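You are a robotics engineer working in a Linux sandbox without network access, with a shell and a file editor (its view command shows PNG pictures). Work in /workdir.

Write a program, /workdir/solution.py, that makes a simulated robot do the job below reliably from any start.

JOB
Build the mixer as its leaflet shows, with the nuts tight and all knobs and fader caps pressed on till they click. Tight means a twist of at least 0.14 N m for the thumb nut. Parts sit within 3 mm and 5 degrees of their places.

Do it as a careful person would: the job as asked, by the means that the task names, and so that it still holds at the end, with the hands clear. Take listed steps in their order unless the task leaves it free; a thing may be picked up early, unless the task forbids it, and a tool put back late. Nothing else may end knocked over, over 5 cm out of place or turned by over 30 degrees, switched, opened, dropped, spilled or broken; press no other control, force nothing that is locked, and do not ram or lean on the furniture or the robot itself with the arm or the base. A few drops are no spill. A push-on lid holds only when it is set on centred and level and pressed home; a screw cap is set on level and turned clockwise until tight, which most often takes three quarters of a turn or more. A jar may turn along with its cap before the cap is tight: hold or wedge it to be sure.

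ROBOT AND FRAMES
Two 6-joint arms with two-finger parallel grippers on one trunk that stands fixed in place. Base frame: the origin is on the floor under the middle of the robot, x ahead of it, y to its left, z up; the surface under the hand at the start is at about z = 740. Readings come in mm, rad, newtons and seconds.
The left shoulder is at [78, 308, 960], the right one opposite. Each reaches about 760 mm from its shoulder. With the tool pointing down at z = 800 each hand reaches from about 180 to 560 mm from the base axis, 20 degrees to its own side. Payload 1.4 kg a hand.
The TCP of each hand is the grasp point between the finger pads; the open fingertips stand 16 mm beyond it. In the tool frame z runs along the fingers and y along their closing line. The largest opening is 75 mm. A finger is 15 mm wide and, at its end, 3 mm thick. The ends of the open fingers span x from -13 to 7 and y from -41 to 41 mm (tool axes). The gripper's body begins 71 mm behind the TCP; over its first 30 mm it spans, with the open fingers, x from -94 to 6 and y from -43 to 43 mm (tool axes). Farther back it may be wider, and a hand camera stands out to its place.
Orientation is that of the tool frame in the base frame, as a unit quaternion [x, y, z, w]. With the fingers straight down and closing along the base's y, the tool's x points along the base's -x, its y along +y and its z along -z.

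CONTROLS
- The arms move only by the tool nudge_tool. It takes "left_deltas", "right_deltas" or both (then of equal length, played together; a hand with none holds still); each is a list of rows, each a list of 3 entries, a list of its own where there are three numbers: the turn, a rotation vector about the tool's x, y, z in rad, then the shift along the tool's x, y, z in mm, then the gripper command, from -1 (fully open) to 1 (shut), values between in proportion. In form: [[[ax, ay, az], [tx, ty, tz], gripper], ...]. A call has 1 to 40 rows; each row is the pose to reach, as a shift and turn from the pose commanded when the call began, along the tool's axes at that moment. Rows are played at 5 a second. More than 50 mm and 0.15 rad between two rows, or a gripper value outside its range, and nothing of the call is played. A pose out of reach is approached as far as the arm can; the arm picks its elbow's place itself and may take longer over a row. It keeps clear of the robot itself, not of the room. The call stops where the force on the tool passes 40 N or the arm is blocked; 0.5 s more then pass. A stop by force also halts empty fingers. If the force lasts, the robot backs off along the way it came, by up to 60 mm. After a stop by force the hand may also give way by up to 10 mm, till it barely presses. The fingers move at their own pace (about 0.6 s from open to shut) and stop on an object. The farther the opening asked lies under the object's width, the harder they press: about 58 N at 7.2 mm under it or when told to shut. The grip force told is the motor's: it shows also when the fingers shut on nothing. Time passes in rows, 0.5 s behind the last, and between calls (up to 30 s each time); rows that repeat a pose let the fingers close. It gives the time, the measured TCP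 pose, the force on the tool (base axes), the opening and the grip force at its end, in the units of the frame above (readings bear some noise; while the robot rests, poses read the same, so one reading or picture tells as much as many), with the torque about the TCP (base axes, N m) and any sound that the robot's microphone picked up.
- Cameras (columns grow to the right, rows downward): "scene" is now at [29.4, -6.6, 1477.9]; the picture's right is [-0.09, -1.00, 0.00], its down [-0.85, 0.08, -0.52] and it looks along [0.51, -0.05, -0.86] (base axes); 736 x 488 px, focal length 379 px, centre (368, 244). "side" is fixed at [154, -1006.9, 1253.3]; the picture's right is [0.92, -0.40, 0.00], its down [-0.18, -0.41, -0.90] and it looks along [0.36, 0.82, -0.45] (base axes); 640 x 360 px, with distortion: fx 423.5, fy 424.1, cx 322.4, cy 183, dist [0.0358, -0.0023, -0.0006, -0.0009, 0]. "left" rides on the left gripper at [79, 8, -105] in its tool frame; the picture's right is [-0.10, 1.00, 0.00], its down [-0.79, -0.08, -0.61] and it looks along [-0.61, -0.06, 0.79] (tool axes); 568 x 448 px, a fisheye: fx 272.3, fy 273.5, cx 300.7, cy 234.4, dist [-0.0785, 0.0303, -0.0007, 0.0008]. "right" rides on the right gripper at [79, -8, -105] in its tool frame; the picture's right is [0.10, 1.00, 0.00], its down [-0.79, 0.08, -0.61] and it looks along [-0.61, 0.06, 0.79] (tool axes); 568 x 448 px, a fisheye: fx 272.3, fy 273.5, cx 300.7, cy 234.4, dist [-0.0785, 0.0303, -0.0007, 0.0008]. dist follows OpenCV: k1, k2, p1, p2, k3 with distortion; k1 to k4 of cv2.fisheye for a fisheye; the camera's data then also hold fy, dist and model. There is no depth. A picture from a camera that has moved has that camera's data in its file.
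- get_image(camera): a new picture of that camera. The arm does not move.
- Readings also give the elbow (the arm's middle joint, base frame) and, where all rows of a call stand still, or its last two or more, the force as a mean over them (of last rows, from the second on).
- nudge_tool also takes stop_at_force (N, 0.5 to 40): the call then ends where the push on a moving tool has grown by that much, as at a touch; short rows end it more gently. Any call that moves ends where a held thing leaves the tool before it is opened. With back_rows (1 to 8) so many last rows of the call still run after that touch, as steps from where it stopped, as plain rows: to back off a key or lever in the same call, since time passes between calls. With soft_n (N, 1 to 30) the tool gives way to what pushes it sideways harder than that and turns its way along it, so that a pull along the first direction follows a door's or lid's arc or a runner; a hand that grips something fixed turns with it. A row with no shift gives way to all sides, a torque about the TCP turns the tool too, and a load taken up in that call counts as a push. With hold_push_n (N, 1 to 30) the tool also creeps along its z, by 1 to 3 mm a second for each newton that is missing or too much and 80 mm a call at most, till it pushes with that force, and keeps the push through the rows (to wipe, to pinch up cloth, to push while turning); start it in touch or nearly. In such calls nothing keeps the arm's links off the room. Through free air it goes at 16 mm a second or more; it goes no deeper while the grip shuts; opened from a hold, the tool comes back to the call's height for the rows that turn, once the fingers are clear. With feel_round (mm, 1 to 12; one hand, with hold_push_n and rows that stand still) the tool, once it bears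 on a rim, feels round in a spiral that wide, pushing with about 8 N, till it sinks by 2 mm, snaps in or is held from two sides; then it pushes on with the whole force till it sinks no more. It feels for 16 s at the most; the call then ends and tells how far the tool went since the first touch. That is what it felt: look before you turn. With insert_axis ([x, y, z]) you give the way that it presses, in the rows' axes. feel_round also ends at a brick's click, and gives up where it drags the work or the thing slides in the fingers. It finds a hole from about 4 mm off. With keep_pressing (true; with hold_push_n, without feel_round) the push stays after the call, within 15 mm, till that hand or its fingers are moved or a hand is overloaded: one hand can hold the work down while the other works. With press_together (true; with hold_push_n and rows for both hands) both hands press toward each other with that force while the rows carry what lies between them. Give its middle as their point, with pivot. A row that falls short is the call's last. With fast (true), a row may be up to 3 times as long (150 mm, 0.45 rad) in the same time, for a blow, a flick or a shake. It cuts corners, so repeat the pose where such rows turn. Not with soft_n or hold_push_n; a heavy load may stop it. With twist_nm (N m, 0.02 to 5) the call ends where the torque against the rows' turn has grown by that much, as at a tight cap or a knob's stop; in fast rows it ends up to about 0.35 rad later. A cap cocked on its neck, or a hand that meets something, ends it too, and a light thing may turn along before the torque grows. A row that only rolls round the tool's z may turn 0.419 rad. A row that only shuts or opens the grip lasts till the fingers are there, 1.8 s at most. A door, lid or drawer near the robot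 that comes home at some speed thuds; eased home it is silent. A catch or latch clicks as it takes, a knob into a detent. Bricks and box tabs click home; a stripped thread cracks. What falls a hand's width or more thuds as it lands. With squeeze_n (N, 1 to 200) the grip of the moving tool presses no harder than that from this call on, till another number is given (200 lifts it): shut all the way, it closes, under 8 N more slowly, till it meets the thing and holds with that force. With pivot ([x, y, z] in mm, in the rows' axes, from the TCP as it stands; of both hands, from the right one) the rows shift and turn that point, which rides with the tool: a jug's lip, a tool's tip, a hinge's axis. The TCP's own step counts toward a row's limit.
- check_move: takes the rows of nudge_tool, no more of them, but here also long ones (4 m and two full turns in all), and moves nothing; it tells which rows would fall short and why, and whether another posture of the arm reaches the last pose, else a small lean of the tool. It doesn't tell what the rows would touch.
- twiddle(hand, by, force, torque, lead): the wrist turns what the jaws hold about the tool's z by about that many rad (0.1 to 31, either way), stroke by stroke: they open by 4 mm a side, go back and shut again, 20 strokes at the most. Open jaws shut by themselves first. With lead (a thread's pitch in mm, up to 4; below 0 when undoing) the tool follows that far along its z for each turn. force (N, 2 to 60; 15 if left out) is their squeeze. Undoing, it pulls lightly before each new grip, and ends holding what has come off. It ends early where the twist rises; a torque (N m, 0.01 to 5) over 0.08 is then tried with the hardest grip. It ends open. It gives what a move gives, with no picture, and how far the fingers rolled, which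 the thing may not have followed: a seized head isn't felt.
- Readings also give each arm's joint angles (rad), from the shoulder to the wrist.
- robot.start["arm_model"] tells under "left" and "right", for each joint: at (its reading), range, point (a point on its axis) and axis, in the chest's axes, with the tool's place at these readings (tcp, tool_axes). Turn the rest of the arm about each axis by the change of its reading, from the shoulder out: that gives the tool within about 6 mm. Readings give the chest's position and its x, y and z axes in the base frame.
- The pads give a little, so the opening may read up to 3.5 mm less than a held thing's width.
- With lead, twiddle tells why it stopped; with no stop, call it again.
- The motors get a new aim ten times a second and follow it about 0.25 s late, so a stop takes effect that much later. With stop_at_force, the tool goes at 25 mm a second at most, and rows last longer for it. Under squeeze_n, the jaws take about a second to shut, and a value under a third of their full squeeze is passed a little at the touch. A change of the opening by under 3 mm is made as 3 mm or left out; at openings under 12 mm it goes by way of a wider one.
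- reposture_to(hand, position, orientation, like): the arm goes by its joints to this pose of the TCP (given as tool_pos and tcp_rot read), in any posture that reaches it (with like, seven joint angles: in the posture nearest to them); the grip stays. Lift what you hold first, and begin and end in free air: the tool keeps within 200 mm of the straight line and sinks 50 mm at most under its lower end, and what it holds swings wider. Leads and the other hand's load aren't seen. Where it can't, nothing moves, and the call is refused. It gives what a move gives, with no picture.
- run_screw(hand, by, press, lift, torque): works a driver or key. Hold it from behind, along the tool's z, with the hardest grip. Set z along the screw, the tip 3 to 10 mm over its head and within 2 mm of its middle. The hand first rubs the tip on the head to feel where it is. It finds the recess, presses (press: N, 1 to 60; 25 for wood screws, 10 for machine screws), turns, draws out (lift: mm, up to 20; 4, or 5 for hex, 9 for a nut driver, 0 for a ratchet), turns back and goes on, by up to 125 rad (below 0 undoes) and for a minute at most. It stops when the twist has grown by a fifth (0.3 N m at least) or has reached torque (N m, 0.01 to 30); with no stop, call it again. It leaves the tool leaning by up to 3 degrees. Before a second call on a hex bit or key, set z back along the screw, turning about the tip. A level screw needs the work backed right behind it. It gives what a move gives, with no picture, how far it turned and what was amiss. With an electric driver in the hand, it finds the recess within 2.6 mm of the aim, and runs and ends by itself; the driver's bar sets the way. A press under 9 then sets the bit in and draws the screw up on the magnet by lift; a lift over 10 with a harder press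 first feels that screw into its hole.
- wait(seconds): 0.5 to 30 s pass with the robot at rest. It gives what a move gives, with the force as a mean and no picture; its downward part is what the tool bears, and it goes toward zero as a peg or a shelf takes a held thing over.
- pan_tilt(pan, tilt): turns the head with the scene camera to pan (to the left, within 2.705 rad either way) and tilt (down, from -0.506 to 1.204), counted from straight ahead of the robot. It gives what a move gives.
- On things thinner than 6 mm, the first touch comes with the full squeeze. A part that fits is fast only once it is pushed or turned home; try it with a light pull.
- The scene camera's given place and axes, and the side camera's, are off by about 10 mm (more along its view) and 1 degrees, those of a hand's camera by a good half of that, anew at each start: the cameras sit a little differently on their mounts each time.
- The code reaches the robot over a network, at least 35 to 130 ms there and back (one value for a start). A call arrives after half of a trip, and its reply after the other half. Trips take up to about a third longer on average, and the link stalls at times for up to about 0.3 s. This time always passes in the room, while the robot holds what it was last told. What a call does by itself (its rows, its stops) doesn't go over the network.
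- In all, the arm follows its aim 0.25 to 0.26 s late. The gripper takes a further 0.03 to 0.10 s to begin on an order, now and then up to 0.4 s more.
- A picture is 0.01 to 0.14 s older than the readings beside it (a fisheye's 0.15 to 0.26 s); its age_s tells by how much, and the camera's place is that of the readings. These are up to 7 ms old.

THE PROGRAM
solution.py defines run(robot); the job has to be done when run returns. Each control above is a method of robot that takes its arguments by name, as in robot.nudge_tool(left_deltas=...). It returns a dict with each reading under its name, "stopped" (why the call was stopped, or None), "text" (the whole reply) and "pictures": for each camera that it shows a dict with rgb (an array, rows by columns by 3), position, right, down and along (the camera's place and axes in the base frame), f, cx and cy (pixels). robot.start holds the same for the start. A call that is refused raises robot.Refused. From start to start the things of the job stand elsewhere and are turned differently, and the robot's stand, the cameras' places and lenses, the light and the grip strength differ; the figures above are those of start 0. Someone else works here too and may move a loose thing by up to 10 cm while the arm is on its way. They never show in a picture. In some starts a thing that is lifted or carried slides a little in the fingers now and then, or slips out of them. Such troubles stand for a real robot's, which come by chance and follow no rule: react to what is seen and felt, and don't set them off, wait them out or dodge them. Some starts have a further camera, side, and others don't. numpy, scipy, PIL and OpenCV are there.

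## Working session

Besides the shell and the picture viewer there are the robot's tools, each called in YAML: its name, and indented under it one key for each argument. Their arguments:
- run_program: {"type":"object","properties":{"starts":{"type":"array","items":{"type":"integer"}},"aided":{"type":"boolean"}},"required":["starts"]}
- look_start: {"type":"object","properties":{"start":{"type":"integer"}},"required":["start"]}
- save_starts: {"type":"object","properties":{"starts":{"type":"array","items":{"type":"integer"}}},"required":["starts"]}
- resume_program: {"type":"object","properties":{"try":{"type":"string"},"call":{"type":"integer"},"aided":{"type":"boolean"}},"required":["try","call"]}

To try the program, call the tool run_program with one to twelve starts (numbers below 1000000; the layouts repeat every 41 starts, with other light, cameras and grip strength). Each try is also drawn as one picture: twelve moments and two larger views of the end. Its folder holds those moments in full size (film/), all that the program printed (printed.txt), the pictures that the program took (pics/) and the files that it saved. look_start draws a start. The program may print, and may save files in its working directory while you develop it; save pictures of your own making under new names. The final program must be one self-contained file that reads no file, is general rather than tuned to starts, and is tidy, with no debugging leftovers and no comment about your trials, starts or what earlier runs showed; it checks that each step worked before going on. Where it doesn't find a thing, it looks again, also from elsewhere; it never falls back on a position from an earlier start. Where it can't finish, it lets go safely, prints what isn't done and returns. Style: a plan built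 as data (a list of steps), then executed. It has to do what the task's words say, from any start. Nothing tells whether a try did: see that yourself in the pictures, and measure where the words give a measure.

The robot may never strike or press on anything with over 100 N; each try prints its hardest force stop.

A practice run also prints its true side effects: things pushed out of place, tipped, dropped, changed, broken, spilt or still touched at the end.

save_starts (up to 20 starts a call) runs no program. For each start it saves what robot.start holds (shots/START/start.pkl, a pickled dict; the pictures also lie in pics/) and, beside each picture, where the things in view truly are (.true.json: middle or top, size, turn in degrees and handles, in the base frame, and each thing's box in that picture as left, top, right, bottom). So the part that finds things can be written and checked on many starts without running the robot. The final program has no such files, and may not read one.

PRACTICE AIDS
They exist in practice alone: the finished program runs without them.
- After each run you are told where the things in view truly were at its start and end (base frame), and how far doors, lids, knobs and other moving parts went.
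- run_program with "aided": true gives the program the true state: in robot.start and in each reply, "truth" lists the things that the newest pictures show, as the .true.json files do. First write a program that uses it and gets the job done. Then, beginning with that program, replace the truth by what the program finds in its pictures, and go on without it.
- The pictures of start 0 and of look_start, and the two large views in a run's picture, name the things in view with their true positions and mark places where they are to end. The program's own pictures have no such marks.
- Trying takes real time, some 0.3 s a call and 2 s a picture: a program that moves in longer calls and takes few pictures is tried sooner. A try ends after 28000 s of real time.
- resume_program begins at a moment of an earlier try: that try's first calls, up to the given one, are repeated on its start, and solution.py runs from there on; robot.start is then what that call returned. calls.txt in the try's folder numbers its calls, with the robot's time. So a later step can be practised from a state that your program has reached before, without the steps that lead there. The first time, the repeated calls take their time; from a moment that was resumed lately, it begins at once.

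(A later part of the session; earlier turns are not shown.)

View /workdir/v/a.png

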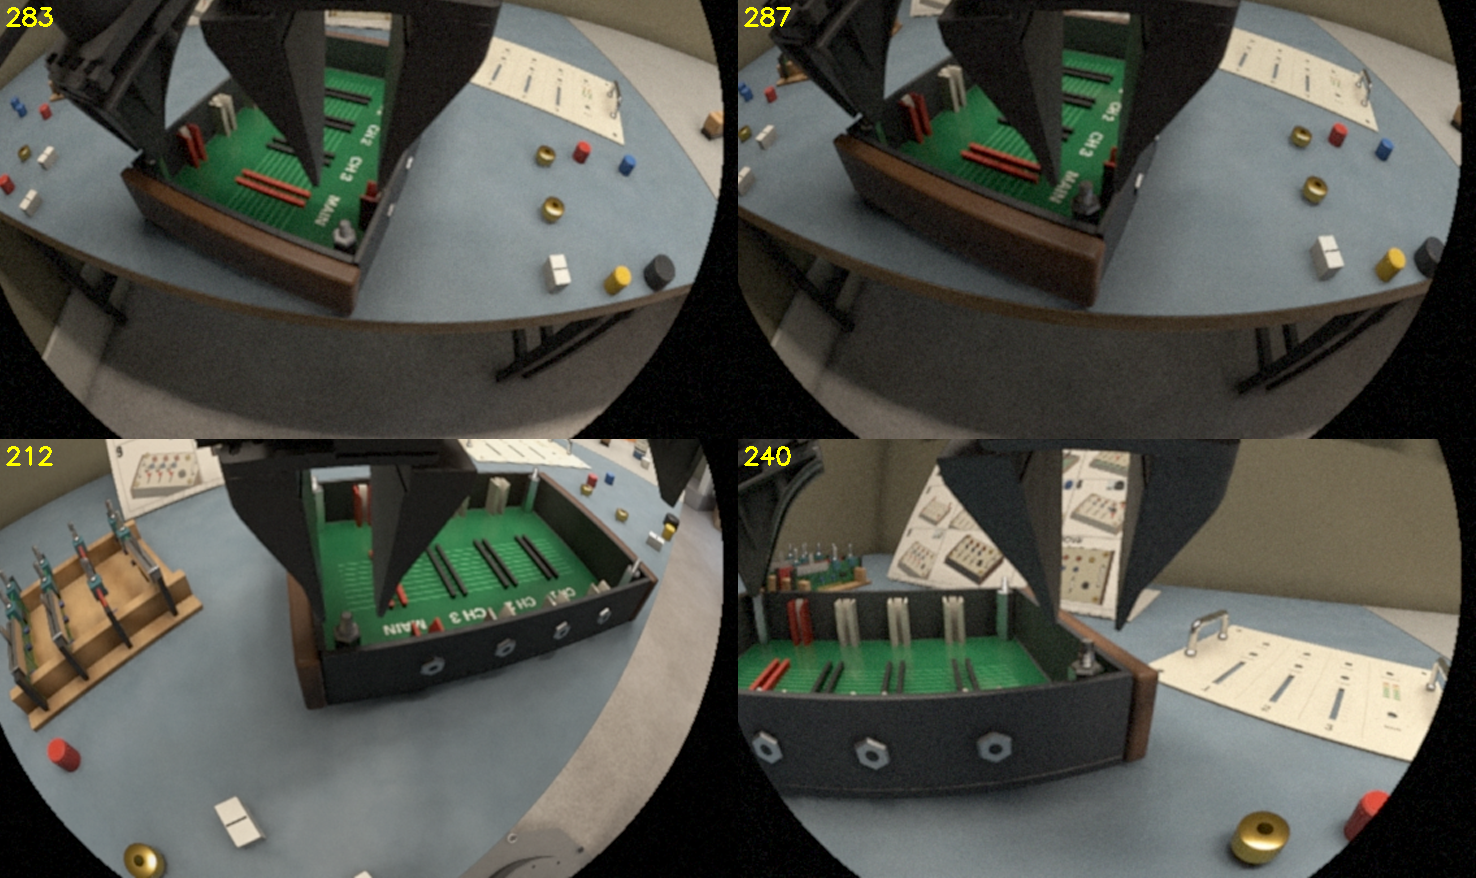

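```bash
cd /workdir; ls; wc -l src/*.py; cat mk.sh; cat ed.py; cat hx.py; cat full.py
```

```text
__pycache__
cal.pkl
crop.py
dv.py
ed.py
exp1.py
full.py
gs.pkl
gs2.pkl
hx.py
ids.sh
kin.py
lg.py
lib.py
mdl.py
mixer.py
mk.sh
mont.py
nh.pkl
nutviews.pkl
o.sh
pics
poses.pkl
poses2.pkl
runs
shots
show.py
sm.py
solution.py
src
start0
sv.py
t1.py
t10.py
t11.py
t12.py
t13.py
t14.py
t15.py
t16.py
t17.py
t18.py
t19.py
t2.py
t20.py
t21.py
t22.py
t23.py
t24.py
t25.py
t26.py
t27.py
t28.py
t29.py
t3.py
t30.py
t31.py
t32.py
t33.py
t34.py
t35.py
t36.py
t37.py
t38.py
t4.py
t4b.py
t4c.py
t5.py
t6.py
t7.py
t8.py
t9.py
touches.pkl
trk.py
truth.py
v
yb.pkl
   151 src/a_geometry.py
   265 src/b_vision.py
   125 src/c_models.py
   272 src/d_rig.py
   176 src/e_views.py
   162 src/f_bench.py
   319 src/g_planning.py
   306 src/h_work.py
   193 src/i_parts.py
    50 src/j_plan.py
  2019 total
cat /workdir/src/[a-z]_*.py > /workdir/mixer.py
def rep(f,*pairs):
    p='/workdir/src/'+f; import glob; p=glob.glob(p+'*.py')[0]; s=open(p).read()
    for a,b in zip(pairs[::2],pairs[1::2]):
        assert s.count(a)==1,(s.count(a),a)
        s=s.replace(a,b)
    open(p,'w').write(s)
import json,pickle,time,numpy as np
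import mixer as M
from mixer import *
np.set_printoptions(precision=2,suppress=True,linewidth=170)
class Log:
    def __init__(s,robot): s.r=robot; s.start=robot.start; s.Refused=robot.Refused; s.f=open('log.jsonl','w'); s.n=0; s.t=0; s.w('start',{},robot.start); s.last=robot.start
    def w(s,n,k,r):
        d={a:b for a,b in r.items() if a not in('pictures','text')}; d['extra']=extra(r)
        s.f.write(json.dumps({'n':s.n,'call':n,'args':{a:(len(b) if a.endswith('deltas') else b) for a,b in k.items()},'r':d},default=lambda o:o.tolist())+'\n'); s.f.flush()
    def __getattr__(s,n):
        def f(**k):
            r=getattr(s.r,n)(**k); s.n+=1; s.w(n,k,r); s.last=r; s.t=r.get('time',s.t); return r
        return f
def extra(r): return [l[:400] for l in r['text'].split('\n') if l and not l.startswith(('left_','right_','time','chest','head','left joints','right joints','stops so far','stopped in row'))]
def find(r,n): return [t for t in r['truth'] if t['name']==n]
def say(a,t='',goal=None):
    r=a.rig.robot.last; g=gap_between(a.aim,a.reading) if goal is None else gap_between(goal,a.pose)
    print(t,a.name[0],'#%d'%a.rig.robot.n,'p',a.pose[:3,3].round(1),'e',g[3:].round(1),(g[:3]/DEG).round(1),'F',a.force,'T',a.torque,'op',a.opening,(r.get('stopped') or '')[8:90],*extra(r))
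MODELS={'rack':rack_model()+[b for x in RACK_SLOTS for b in card_model(x==22,x,6)]+GROUND,'case':case_model()+GROUND,'plate':plate_model()+GROUND}
def init(rig,st):
    for n,k,off in(('main card','rack',-22),('mixer case','case',0),('faceplate','plate',0)):
        t=find(st,n)[0]; rig.calibration.put(k,on_table(*t['centre'][:2],t['yaw']*DEG)@shift(off))
    for a in rig.arms: a.find_fingers(Picture(st['pictures'][a.name]))
def see(a,k,slide=40,model=None,others=(),pic=None):
    pic=pic or a.picture(); cal=a.rig.calibration; g=inv(a.camera)@cal.place(k)
    f=locate(pic,model or MODELS[k],g,LOOSE,[a.fingers(),*others],slide); X=inv(a.tool_in_camera)@f.pose
    ok=f.quality>.6 and cal.learn(k,a.reading,a.side,X); W=a.pose@X; d=gap_between(cal.place(k),W)
    print(' see',k,'#%d'%a.rig.robot.n,'q%.2f'%f.quality,len(f.outline),ok,'mis%.0f'%getattr(cal,'misfit',0),'jump',(f.pose@inv(g)@a.tool_in_camera-a.tool_in_camera)[:3,3].round(1),'res',d[3:].round(1),(d[:3]/DEG).round(1))
    return W
def dump(rig,name,**k):
    st=dict(cal=rig.calibration,arms=[{a:b for a,b in vars(x).items() if a!='rig'} for x in rig.arms],k=k); pickle.dump(st,open(f'st_{name}.pkl','wb')); print('DUMP',name,rig.robot.n)
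def restore(robot,path):
    st=pickle.load(open(path,'rb')); rig=Rig.__new__(Rig); rig.robot=robot; rig.calibration=st['cal']; rig.arms=[]
    for d in st['arms']: a=Arm.__new__(Arm); vars(a).update(d); a.rig=rig; rig.arms.append(a)
    rig.left,rig.right=rig.arms; return rig,st['k']
def tip(place,yaw,tilt): return hand_pose(place,yaw*DEG,tilt*DEG)@shift(-1,0,-16)
def held(a,model,guess,t='',pic=None,slide=20):
    pic=pic or a.picture(); f=locate(pic,model,a.tool_in_camera@guess,(.1,.1,.1,10,10,10),[a.fingers()],slide); X=inv(a.tool_in_camera)@f.pose; d=untwist(inv(guess)@X)
    print(' held',t,'#%d'%a.rig.robot.n,'q%.2f'%f.quality,len(f.outline),d[3:].round(1),(d[:3]/DEG).round(1),'world lean',(rotation_vector(inv(levelled(a.pose@X))@a.pose@X)/DEG).round(1)); return X,pic
MODELS['closed']=closed_model()+GROUND
def part_on_table(a,kind,p,yaw=0,slide=30):
    pic=a.picture(); C=a.camera; g=inv(C)@on_table(p[0],p[1],yaw)
    f=locate(pic,PART_MODELS[kind]+GROUND,g,(1e-3,1e-3,.5 if kind=='cap' else 1e-3,30,30,.7),[a.fingers()],slide,roll=0,zoom=0)
    W=C@f.pose; r=W[:3,3]-C[:3,3]; w=C[:3,3]+r*(740-C[2,3])/r[2]
    f=Fit(pic,PART_MODELS[kind]+GROUND,inv(C)@on_table(w[0],w[1],yaw_of(W)),(1e-3,1e-3,.5 if kind=='cap' else 1e-3,30,30,.7),[a.fingers()],spacing=2,reaches=(4,2.5,2)); W=C@f.pose
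    print(' part',kind,'#%d'%a.rig.robot.n,'q%.2f'%f.quality,len(f.outline),W[:3,3].round(1),'moved',(W[:2,3]-p[:2]).round(1),'yaw %.1f'%(yaw_of(W)/DEG)); return levelled(W)
def part_held(a,kind,X,pic=None,sp=(.02,.02,.02,3,3,1)):
    pic=pic or a.picture(); f=Fit(pic,PART_MODELS[kind],a.tool_in_camera@X,sp,[a.fingers()],spacing=2,reaches=(6,4,2.5,2)); Y=inv(a.tool_in_camera)@f.pose; d=untwist(inv(X)@Y)
    print(' held',kind,'#%d'%a.rig.robot.n,'q%.2f'%f.quality,len(f.outline),d[3:].round(1),(d[:3]/DEG).round(1)); return Y,pic
def truly(robot,n,near):
    ts=find(robot.last,n); t=min(ts,key=lambda t:norm(np.subtract(t['centre'][:2],near[:2]))) if ts else None; print(' truth',t and {k:v for k,v in t.items() if k not in('name','size','box')})
import functools,traceback
def trace(robot,cls,names,fmt=None):
    for n in names:
        def wrap_(f,n=n):
            @functools.wraps(f)
            def g(self,*a,**k):
                n0=robot.n
                try: r=f(self,*a,**k)
                except Exception as e: print(f'[{n0}-{robot.n}] {n} RAISED {e!r}'); raise
                print(f'[{n0}-{robot.n}]',n,*[short(x) for x in a],'->',short(r) if r is not None else ''); return r
            return g
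        setattr(cls,n,wrap_(getattr(cls,n)))
def short(x):
    if isinstance(x,Arm): return x.name[0].upper()+'(op%.1f)'%x.opening
    if isinstance(x,Part): return '%s(%.0f,%.0f)'%(x.kind,*x.place)
    if isinstance(x,Transfer): return 'T(%s,%.0f,w%d,tilt%.0f)'%(x.arm.name[0],x.cost,x.width,np.arccos(-x.take[2,2])/DEG)
    if isinstance(x,Load): return x.kind
    if isinstance(x,Seat): return '%s@%d,%d'%(x.kind,*x.home[:2,3])
    if isinstance(x,View): return 'v'+x.arm.name[0]
    if isinstance(x,np.ndarray) and x.shape==(4,4): return '(%.1f,%.1f,%.1f;%.1f)'%(*x[:3,3],yaw_of(x)/DEG)
    if isinstance(x,np.ndarray) and x.ndim==3: return 'path%d>%s'%(len(x),short(x[-1]))
    if isinstance(x,float): return '%.2f'%x
    if isinstance(x,(tuple,list)): return '['+' '.join(short(y) for y in x)+']'
    return str(x)[:60]
def verbose(robot):
    old=Bench.learn
    def learn(self,view,thing,fit):
        before=self.place(thing); ok=old(self,view,thing,fit); W=view.camera@fit.pose; d=gap_between(self.place(thing),W); j=gap_between(before,self.place(thing))
        if self.table is not None or not ok: print('    see',thing,view.arm.name[0],'#%d'%robot.n,'q%.2f'%fit.quality,len(fit.outline),'' if ok else 'REJECTED','jump',j[3:5].round(1),'res',d[3:].round(1),(d[:3]/DEG).round(1))
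        return ok
    Bench.learn=learn
    oc=Rig.call
    def call(self,control,**k):
        r=oc(self,control,**k); e=[x for x in extra(r) if not x.startswith('The grip now')]
        if r.get('stopped') or e: print('    #%d'%robot.n,(r.get('stopped') or '')[:150],*e)
        return r
    Rig.call=call
def keep(w,name):
    pickle.dump(dict(bench={k:v for k,v in vars(w.bench).items() if k!='rig'},arms=[{a:b for a,b in vars(x).items() if a!='rig'} for x in w.rig.arms]),open(f'st_{name}.pkl','wb'))
def revive(cls,robot,path):
    st=pickle.load(open(path,'rb')); w=cls.__new__(cls); rig=w.rig=Rig.__new__(Rig); rig.robot=robot; rig.clicks=0; rig.calibration=st['bench']['calibration']; rig.arms=[]
    for d in st['arms']: a=Arm.__new__(Arm); vars(a).update(d); a.rig=rig; rig.arms.append(a)
    rig.left,rig.right=rig.arms; w.bench=Bench(rig); vars(w.bench).update(st['bench']); w.planner=Planner(w.bench); return w
import contextlib,sys
@contextlib.contextmanager
def quiet(tail=3):
    with open('out.txt','w',buffering=1) as f, contextlib.redirect_stdout(f):
        try: yield
        except Exception: traceback.print_exc(file=sys.stdout)
    print(''.join(l[:200].rstrip()+'\n' for l in open('out.txt').readlines()[-tail:]))
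def record(robot):
    old=View.__init__; f=open('views.pkl','wb'); cnt=[0]
    def init(self,arm):
        old(self,arm); pickle.dump(dict(n=robot.n,name=arm.name,position=robot.last['pictures'][arm.name]['position'],tool=self.tool,tic=arm.tool_in_camera,opening=arm.opening,tint=arm.table_tint,load=arm.load and (arm.load.kind,arm.load.pose),things={k:arm.rig.calibration.place(k) for k in Calibration.THINGS},truth=robot.last.get('truth')),f); f.flush()
    View.__init__=init

def harness(robot):
    robot=Log(robot); verbose(robot); record(robot)
    trace(robot,Handling,'hover pick set_down drag_case slide_in check_card take_plate lay_plate leave_plate check_plate'.split())
    trace(robot,Assembly,'thread press height_on_pin screw_down free_hands put_back'.split())
    oh=Assembly.touch; ot=Assembly.thread; cur=[None]
    def thread(self,arm,seat): cur[0]=seat; return ot(self,arm,seat)
    def touch(self,arm,goal,case):
        r=oh(self,arm,goal,case); off=r[2][:3,3]-cur[0].top[:3,3]; ac=(inv(case)@goal)[:3,1]; print('    held (%.1f,%.1f,%.1f)'%(off@np.cross(ac,UP),off@ac,off[2])); return r
    Assembly.touch=touch; Assembly.thread=thread
    os_=Bench.survey
    def survey(self):
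        os_(self); print('SURVEY #%d'%robot.n,*[k+short(self.place(k)) for k in self.things()],*[short(p) for p in self.parts])
    Bench.survey=survey
    oc=M.carry_out; cnt=[0]
    def carry_out(work,title,*a):
        print('STEP',title,'#%d t%.0f'%(robot.n,robot.t)); keep(work,str(robot.n)); return oc(work,title,*a)
    M.carry_out=carry_out
    return robot
def go_on(robot,path,title):
    w=revive(Assembly,robot,path)
    for x in w.rig.arms: x.read(robot.start)
    plan=make_plan(); k=[p[0] for p in plan].index(title)
    for step in plan[k:]:
        if not M.carry_out(w,*step): print('GAVE UP',step[0]); w.free_hands(); break
    else: print('built')
import sys; sys.path.insert(0,'/workdir')
from hx import *
def run(robot):
  with quiet(1):
    M.run(harness(robot))
```

```bash
cd /workdir; cat src/a_geometry.py src/c_models.py
```

```text
"""Builds the kit mixer: cards, faceplate, thumb nuts, knobs and fader caps.

Lengths are in mm and angles in rad. Poses are 4 x 4 matrices in the robot's base frame unless a
name says otherwise. The hand cameras fit outline models of the parts to their pictures; the same
fits calibrate the arms, and every grasp and fit is steered and checked by them.
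"""
import copy
import itertools

import cv2
import numpy as np
from numpy.linalg import inv, norm
from scipy.spatial.transform import Rotation

TABLE = 740.0
UP = np.array([0.0, 0.0, 1.0])
DEG = np.pi / 180


class Trouble(Exception):
    """A step did not work."""


# ---------------------------------------------------------------- geometry

def pose(turn=np.eye(3), place=(0, 0, 0)):
    T = np.eye(4)
    T[:3, :3], T[:3, 3] = turn, place
    return T


def shift(x=0.0, y=0.0, z=0.0):
    return pose(place=(x, y, z))


def rotation(vector):
    return Rotation.from_rotvec(vector).as_matrix()


def rotation_vector(R):
    return Rotation.from_matrix(R[..., :3, :3]).as_rotvec()


def about_z(angle):
    c, s = np.cos(angle), np.sin(angle)
    return np.array([[c, -s, 0], [s, c, 0], [0, 0, 1.0]])


def on_table(x, y, yaw=0.0):
    return pose(about_z(yaw), (x, y, TABLE))


def yaw_of(T):
    return np.arctan2(T[1, 0] - T[0, 1], T[0, 0] + T[1, 1])


def lean_of(T):
    return np.arccos(np.clip(T[2, 2], -1, 1))


def levelled(T):
    return pose(about_z(yaw_of(T)), T[:3, 3])


def wrap(angle, period=2 * np.pi):
    return (angle + period / 2) % period - period / 2


def apply(T, points):
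    return np.asarray(points, float) @ T[:3, :3].T + T[:3, 3]


def twist(x):
    return pose(rotation(x[:3]), x[3:])


def untwist(T):
    return np.r_[rotation_vector(T), T[:3, 3]]


def gap_between(A, B):
    """The turn and shift, along the base's axes, that take pose A to pose B."""
    return np.r_[rotation_vector(B[:3, :3] @ A[:3, :3].T), B[:3, 3] - A[:3, 3]]


def moved(T, gap):
    return pose(rotation(gap[:3]) @ T[:3, :3], T[:3, 3] + gap[3:])


def hand_pose(place, yaw, tilt):
    """Fingers down, leaning by tilt so that they point towards yaw, and closing level across it."""
    return pose(about_z(yaw) @ rotation([0, -tilt, 0]) @ np.diag([-1.0, 1, -1]), place)


def backed(T, distance):
    """A tool pose drawn back as steeply upwards as its fingers can leave what lies between them."""
    way = UP - T[2, 1] * T[:3, 1]
    return shift(*(distance * way / norm(way))) @ T


# ---------------------------------------------------------------- kinematics

ARM_BASE = np.array([60.0, 300.0, 960.0])
SHOULDER_AHEAD, UPPER_ARM, FOREARM, FOREARM_BEND, WRIST_LINK = 20.0, 264.0, 252.25, 0.2402, 74.0
TCP_FROM_WRIST = np.array([44.0, 0.0, 166.3])
JOINT_LOW = np.array([-2.4, -1.4, 0.75, -1.44, 0.2, -1.93])
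JOINT_HIGH = np.array([2.4, 1.9, 2.8, 1.44, 2.94, 1.93])


def forward(q, side):
    """The tool pose at joint angles q and its Jacobian (turn, shift). side: 1 left, -1 right."""
    across = np.array([-np.sin(q[0]), np.cos(q[0]), 0])
    out = np.cross(across, UP)
    pitches = np.cumsum(q[1:4]) - [0, FOREARM_BEND, 0]
    links = np.outer(np.sin(pitches), out) + np.outer(np.cos(pitches), UP)
    base = ARM_BASE * [1, side, 1]
    points = np.cumsum([base, SHOULDER_AHEAD * out, *(links * [[UPPER_ARM], [FOREARM], [WRIST_LINK]]), 0 * UP], 0)
    hinge = np.cross(across, links[2])
    z = np.cos(q[4]) * across + np.sin(q[4]) * links[2]
    x = np.cos(q[5]) * hinge + np.sin(q[5]) * np.cross(z, hinge)
    R = np.c_[x, np.cross(z, x), z]
    tcp = points[-1] + R @ TCP_FROM_WRIST
    axes = np.array([UP, across, across, across, hinge, z])
    return pose(R, tcp), np.vstack([axes.T, np.cross(axes, tcp - points).T])


def backward(T, side):
    """Joint angles for one tool pose or many; out of reach the elbow's angle falls below its bend."""
    x, z = T[..., :3, 0], T[..., :3, 2]
    wrist = T[..., :3, 3] - T[..., :3, :3] @ TCP_FROM_WRIST - ARM_BASE * [1, side, 1]
    swing = np.arctan2(wrist[..., 1], wrist[..., 0])
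    c, s = np.cos(swing), np.sin(swing)
    pitch = np.arctan2(z[..., 0] * c + z[..., 1] * s, z[..., 2]) % (2 * np.pi)
    hinge = np.stack([np.cos(pitch) * c, np.cos(pitch) * s, -np.sin(pitch)], -1)
    roll = np.arctan2((x * np.cross(z, hinge)).sum(-1), (x * hinge).sum(-1))
    out = norm(wrist[..., :2], axis=-1) - SHOULDER_AHEAD - WRIST_LINK * np.sin(pitch)
    up = wrist[..., 2] - WRIST_LINK * np.cos(pitch)
    cosine = (out ** 2 + up ** 2 - UPPER_ARM ** 2 - FOREARM ** 2) / (2 * UPPER_ARM * FOREARM)
    bend = np.arccos(np.clip(cosine, -1, 1))
    shoulder = np.arctan2(out, up) - np.arctan2(FOREARM * np.sin(bend), UPPER_ARM + FOREARM * np.cos(bend))
    elbow = bend + FOREARM_BEND
    return np.stack([swing, shoulder, elbow - np.maximum(cosine - 1, 0), pitch - shoulder - elbow,
                     np.arccos(np.clip(z[..., 1] * c - z[..., 0] * s, -1, 1)), roll], -1)


def ease(T, side):
    """How far (rad) the joints stay inside their comfortable ranges at a tool pose; below 0 outside."""
    q = backward(np.asarray(T), side)
    return np.minimum(q - JOINT_LOW, JOINT_HIGH - q).min(-1)


# ---------------------------------------------------------------- the kit and the fingers
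# The mixer's frame has x towards the MAIN side, y towards the GAIN row and z up from its foot.

COLUMNS = (-69, -23, 23, 69)  # CH1, CH2, CH3, MAIN
GAIN_ROW, TONE_ROW, MAIN_ROW, FADER_ROW = 52, 14, -36, -38
STUDS = [(x, y) for x in (-111, 111) for y in (-76, 76)]
RACK_SLOTS = (-66, -22, 22, 66)
RACK_FLOOR, CASE_FLOOR, PLATE_FOOT, PLATE_TOP, STUD_TOP, SHAFT_TOP, LEVER_TOP = 6.0, 8.0, 50.0, 52.0, 60.5, 68.0, 63.0
HANDLE_X, HANDLE_Z = 111.0, 31.0
SIGNS = (-1, 1)
CREAM = (225, 215, 190)
GROUND = [box((-900, 900), (-900, 900), (-20, 0), (112, 130, 145), tracked=False)]
PLATE_GROUND = [box((-900, 900), (-900, 900), (-20, 0), CREAM, tracked=False)]


def card_model(main, x=0.0, z=0.0):
    board = ((200, 75, 65), (125, 38, 25)) if main else ((70, 125, 75), (40, 58, 25))
    solids = [box(around(x, 1.26), (-72, 72), (z, z + 35.7), *board)]
    solids += [box(around(x, 2.4), (s * 72, s * 80), (z, z + 37.7), (62, 60, 60), (38, 35, 35)) for s in SIGNS]
    for y in (GAIN_ROW, MAIN_ROW if main else TONE_ROW):
        solids += [box(around(x, 5.85), around(y, 6.9), (z + 26.6, z + 39.5), (55, 90, 95), (40, 58, 52)),
                   cylinder(x, y, 2.5, (z + 39.5, z + 60), (170, 165, 160), (125, 115, 105), sides=10)]
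    if not main:
        solids += [box(around(x, 4.7), around(FADER_ROW, 31.9), (z + 28.6, z + 39.7), ANY),
                   box(around(x, 1.2), around(FADER_ROW, 4), (z + 39.7, z + 55), ANY)]
    return solids


def rack_model():
    solids = [box((-88.2, 88.2), (-83.1, 83.1), (0, RACK_FLOOR), (155, 115, 75))]
    for a, b in zip((-89.5, *RACK_SLOTS), (*RACK_SLOTS, 89.5)):
        solids += [box((a + 1.6, b - 1.6), around(s * 64, 4.9), (RACK_FLOOR, 26), (190, 140, 90), (110, 70, 35))
                   for s in SIGNS]
    return solids


def case_model():
    wall, red = ((80, 80, 82), (48, 48, 50)), (175, 50, 40)
    solids = [box((-122, 122), (-86, 86), (2, CASE_FLOOR), (35, 105, 55))]
    for s in SIGNS:
        solids += [box((-126.7, 126.7), (s * 85.9, s * 89.5), (2, PLATE_FOOT), *wall),
                   box((s * 122, s * 126.7), (-86, 86), (2, PLATE_FOOT), *wall),
                   box((s * 126.7, s * 137.1), (-90.7, 90.7), (2, 48.4), (125, 85, 60))]
        for x in COLUMNS:
            main = x == COLUMNS[-1]
            solids.append(box(around(x + s * 4.7, 1.75), (-29.6, 29.6), (CASE_FLOOR, 12.8), red if main else (40, 40, 40)))
            solids += [box(around(x + s * 6.2, 1.6), around(end * 78.9, 7.2), (CASE_FLOOR, 42.3), red if main else (200, 195, 175))
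                       for end in SIGNS]
    for x, y in STUDS:
        solids += [cylinder(x, y, 5.5, (CASE_FLOOR, PLATE_FOOT), (170, 170, 170), ANY, sides=6, tracked=False),
                   cylinder(x, y, 1.9, (PLATE_FOOT, STUD_TOP), ANY, sides=8)]
    return solids


def plate_model(z=0.0, hole=(85, 100, 110)):
    face = (z + 2, z + 2.02)
    solids = [box((-125, 125), (-90, 90), (z, face[0]), CREAM, CREAM)]
    for x in COLUMNS:
        main = x == COLUMNS[-1]
        solids += [cylinder(x, y, 4.35, face, hole, flat=True) for y in (GAIN_ROW, MAIN_ROW if main else TONE_ROW)]
        if not main:
            solids.append(box(around(x, 2.7), around(FADER_ROW, 28), face, hole, flat=True))
    solids += [cylinder(x, y, 3.4, face, hole, flat=True) for x, y in STUDS]
    for k, lamp in enumerate([(170, 60, 50), (200, 160, 60)] + [(75, 130, 70)] * 4):
        solids += [box(around(x, 3.1), around(23.1 - 5.83 * k, 1.6), face, lamp, flat=True) for x in (64, 74)]
    for x in (-HANDLE_X, HANDLE_X):
        solids += [cylinder(x, y, 5, (face[0], z + 30), ANY, sides=6, tracked=False) for y in (-32, 32)]
        solids.append(box(around(x, 4), (-36, 36), around(z + HANDLE_Z, 4), ANY, tracked=False))
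    return solids


def round_model(profile, colour, vivid=True):
    """A turned part from its (radius, height) steps."""
    return [cylinder(0, 0, *zip(a, b), colour, colour, sides=20, vivid=vivid) for a, b in zip(profile, profile[1:])]


KNOB = ((8.5, 0), (8.5, 15.6), (7.1, 18))
PART_MODELS = {
    "nut": [cylinder(0, 0, 6.5, (0, 4.4), ANY), cylinder(0, 0, 9.6, (4.4, 13), ANY, sides=20),
            cylinder(0, 0, 3.1, (13, 13.02), ANY, flat=True)],
    "red": round_model(KNOB, (140, 30, 28)),
    "blue": round_model(KNOB, (35, 65, 140)),
    "yellow": round_model(KNOB, (160, 125, 20)),
    "black": round_model(((14, 0), (14, 15.6), (12.6, 18)), (30, 30, 32), vivid=False),
    "cap": [box((-6.6, 6.6), (-11.9, 11.9), (0, 12.4), (215, 205, 195), (85, 85, 85)),
            box((-6.4, 6.4), (-0.6, 0.6), (12.4, 12.42), (60, 55, 50), flat=True)],
}


class Seat:
    """The place of a nut, knob or cap on the mixer, and the pin (stud, shaft or lever) that takes it."""

    def __init__(self, kind, x, y):
        self.kind, self.home = kind, shift(x, y, PLATE_TOP if kind == "nut" else PLATE_TOP + 2)
        self.top = shift(x, y, {"nut": STUD_TOP, "cap": LEVER_TOP}.get(kind, SHAFT_TOP))
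        self.fast = False


def closed_model():
    """What shows of the mixer once the faceplate is on."""
    solids = [box((-126.7, 126.7), (-89.5, 89.5), (2, PLATE_FOOT), (48, 48, 50), (48, 48, 50), tracked=False)]
    solids += [box((s * 126.7, s * 137.1), (-90.7, 90.7), (2, 48.4), (125, 85, 60)) for s in SIGNS]
    solids += [cylinder(x, y, 1.9, (PLATE_TOP, STUD_TOP), ANY, sides=8) for x, y in STUDS]
    for x in COLUMNS:
        main = x == COLUMNS[-1]
        solids += [cylinder(x, y, 2.5, (PLATE_TOP, SHAFT_TOP), (170, 165, 160), (125, 115, 105), sides=10)
                   for y in (GAIN_ROW, MAIN_ROW if main else TONE_ROW)]
        if not main:
            solids.append(box(around(x, 1.2), around(FADER_ROW, 4), (PLATE_TOP, LEVER_TOP), ANY))
    return solids + plate_model(PLATE_FOOT, (70, 65, 55))


# A finger's sections from tip to root, in the tool's frame: z, x from, x to, y from, y to.
FINGER = ((16, -4.7, 7.2, 0, 2.6), (-8.9, -24.8, 6.5, 0.3, 7.4), (-48, -65.8, 7.2, 4.2, 22.9), (-70, -80, 7, 4, 24))


def finger_model(opening):
    solids = []
    for s in SIGNS:
        rings = [[(x, s * (opening / 2 + y), z) for x, y in ((x0, y0), (x1, y0), (x1, y1), (0.3 * x0 + 0.7 * x1, y1))]
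                 for z, x0, x1, y0, y1 in FINGER]
        solids += [Solid(rings[k + 1], rings[k], (30, 30, 32), (30, 30, 32), tracked=k < 2) for k in range(3)]
    return solids
```

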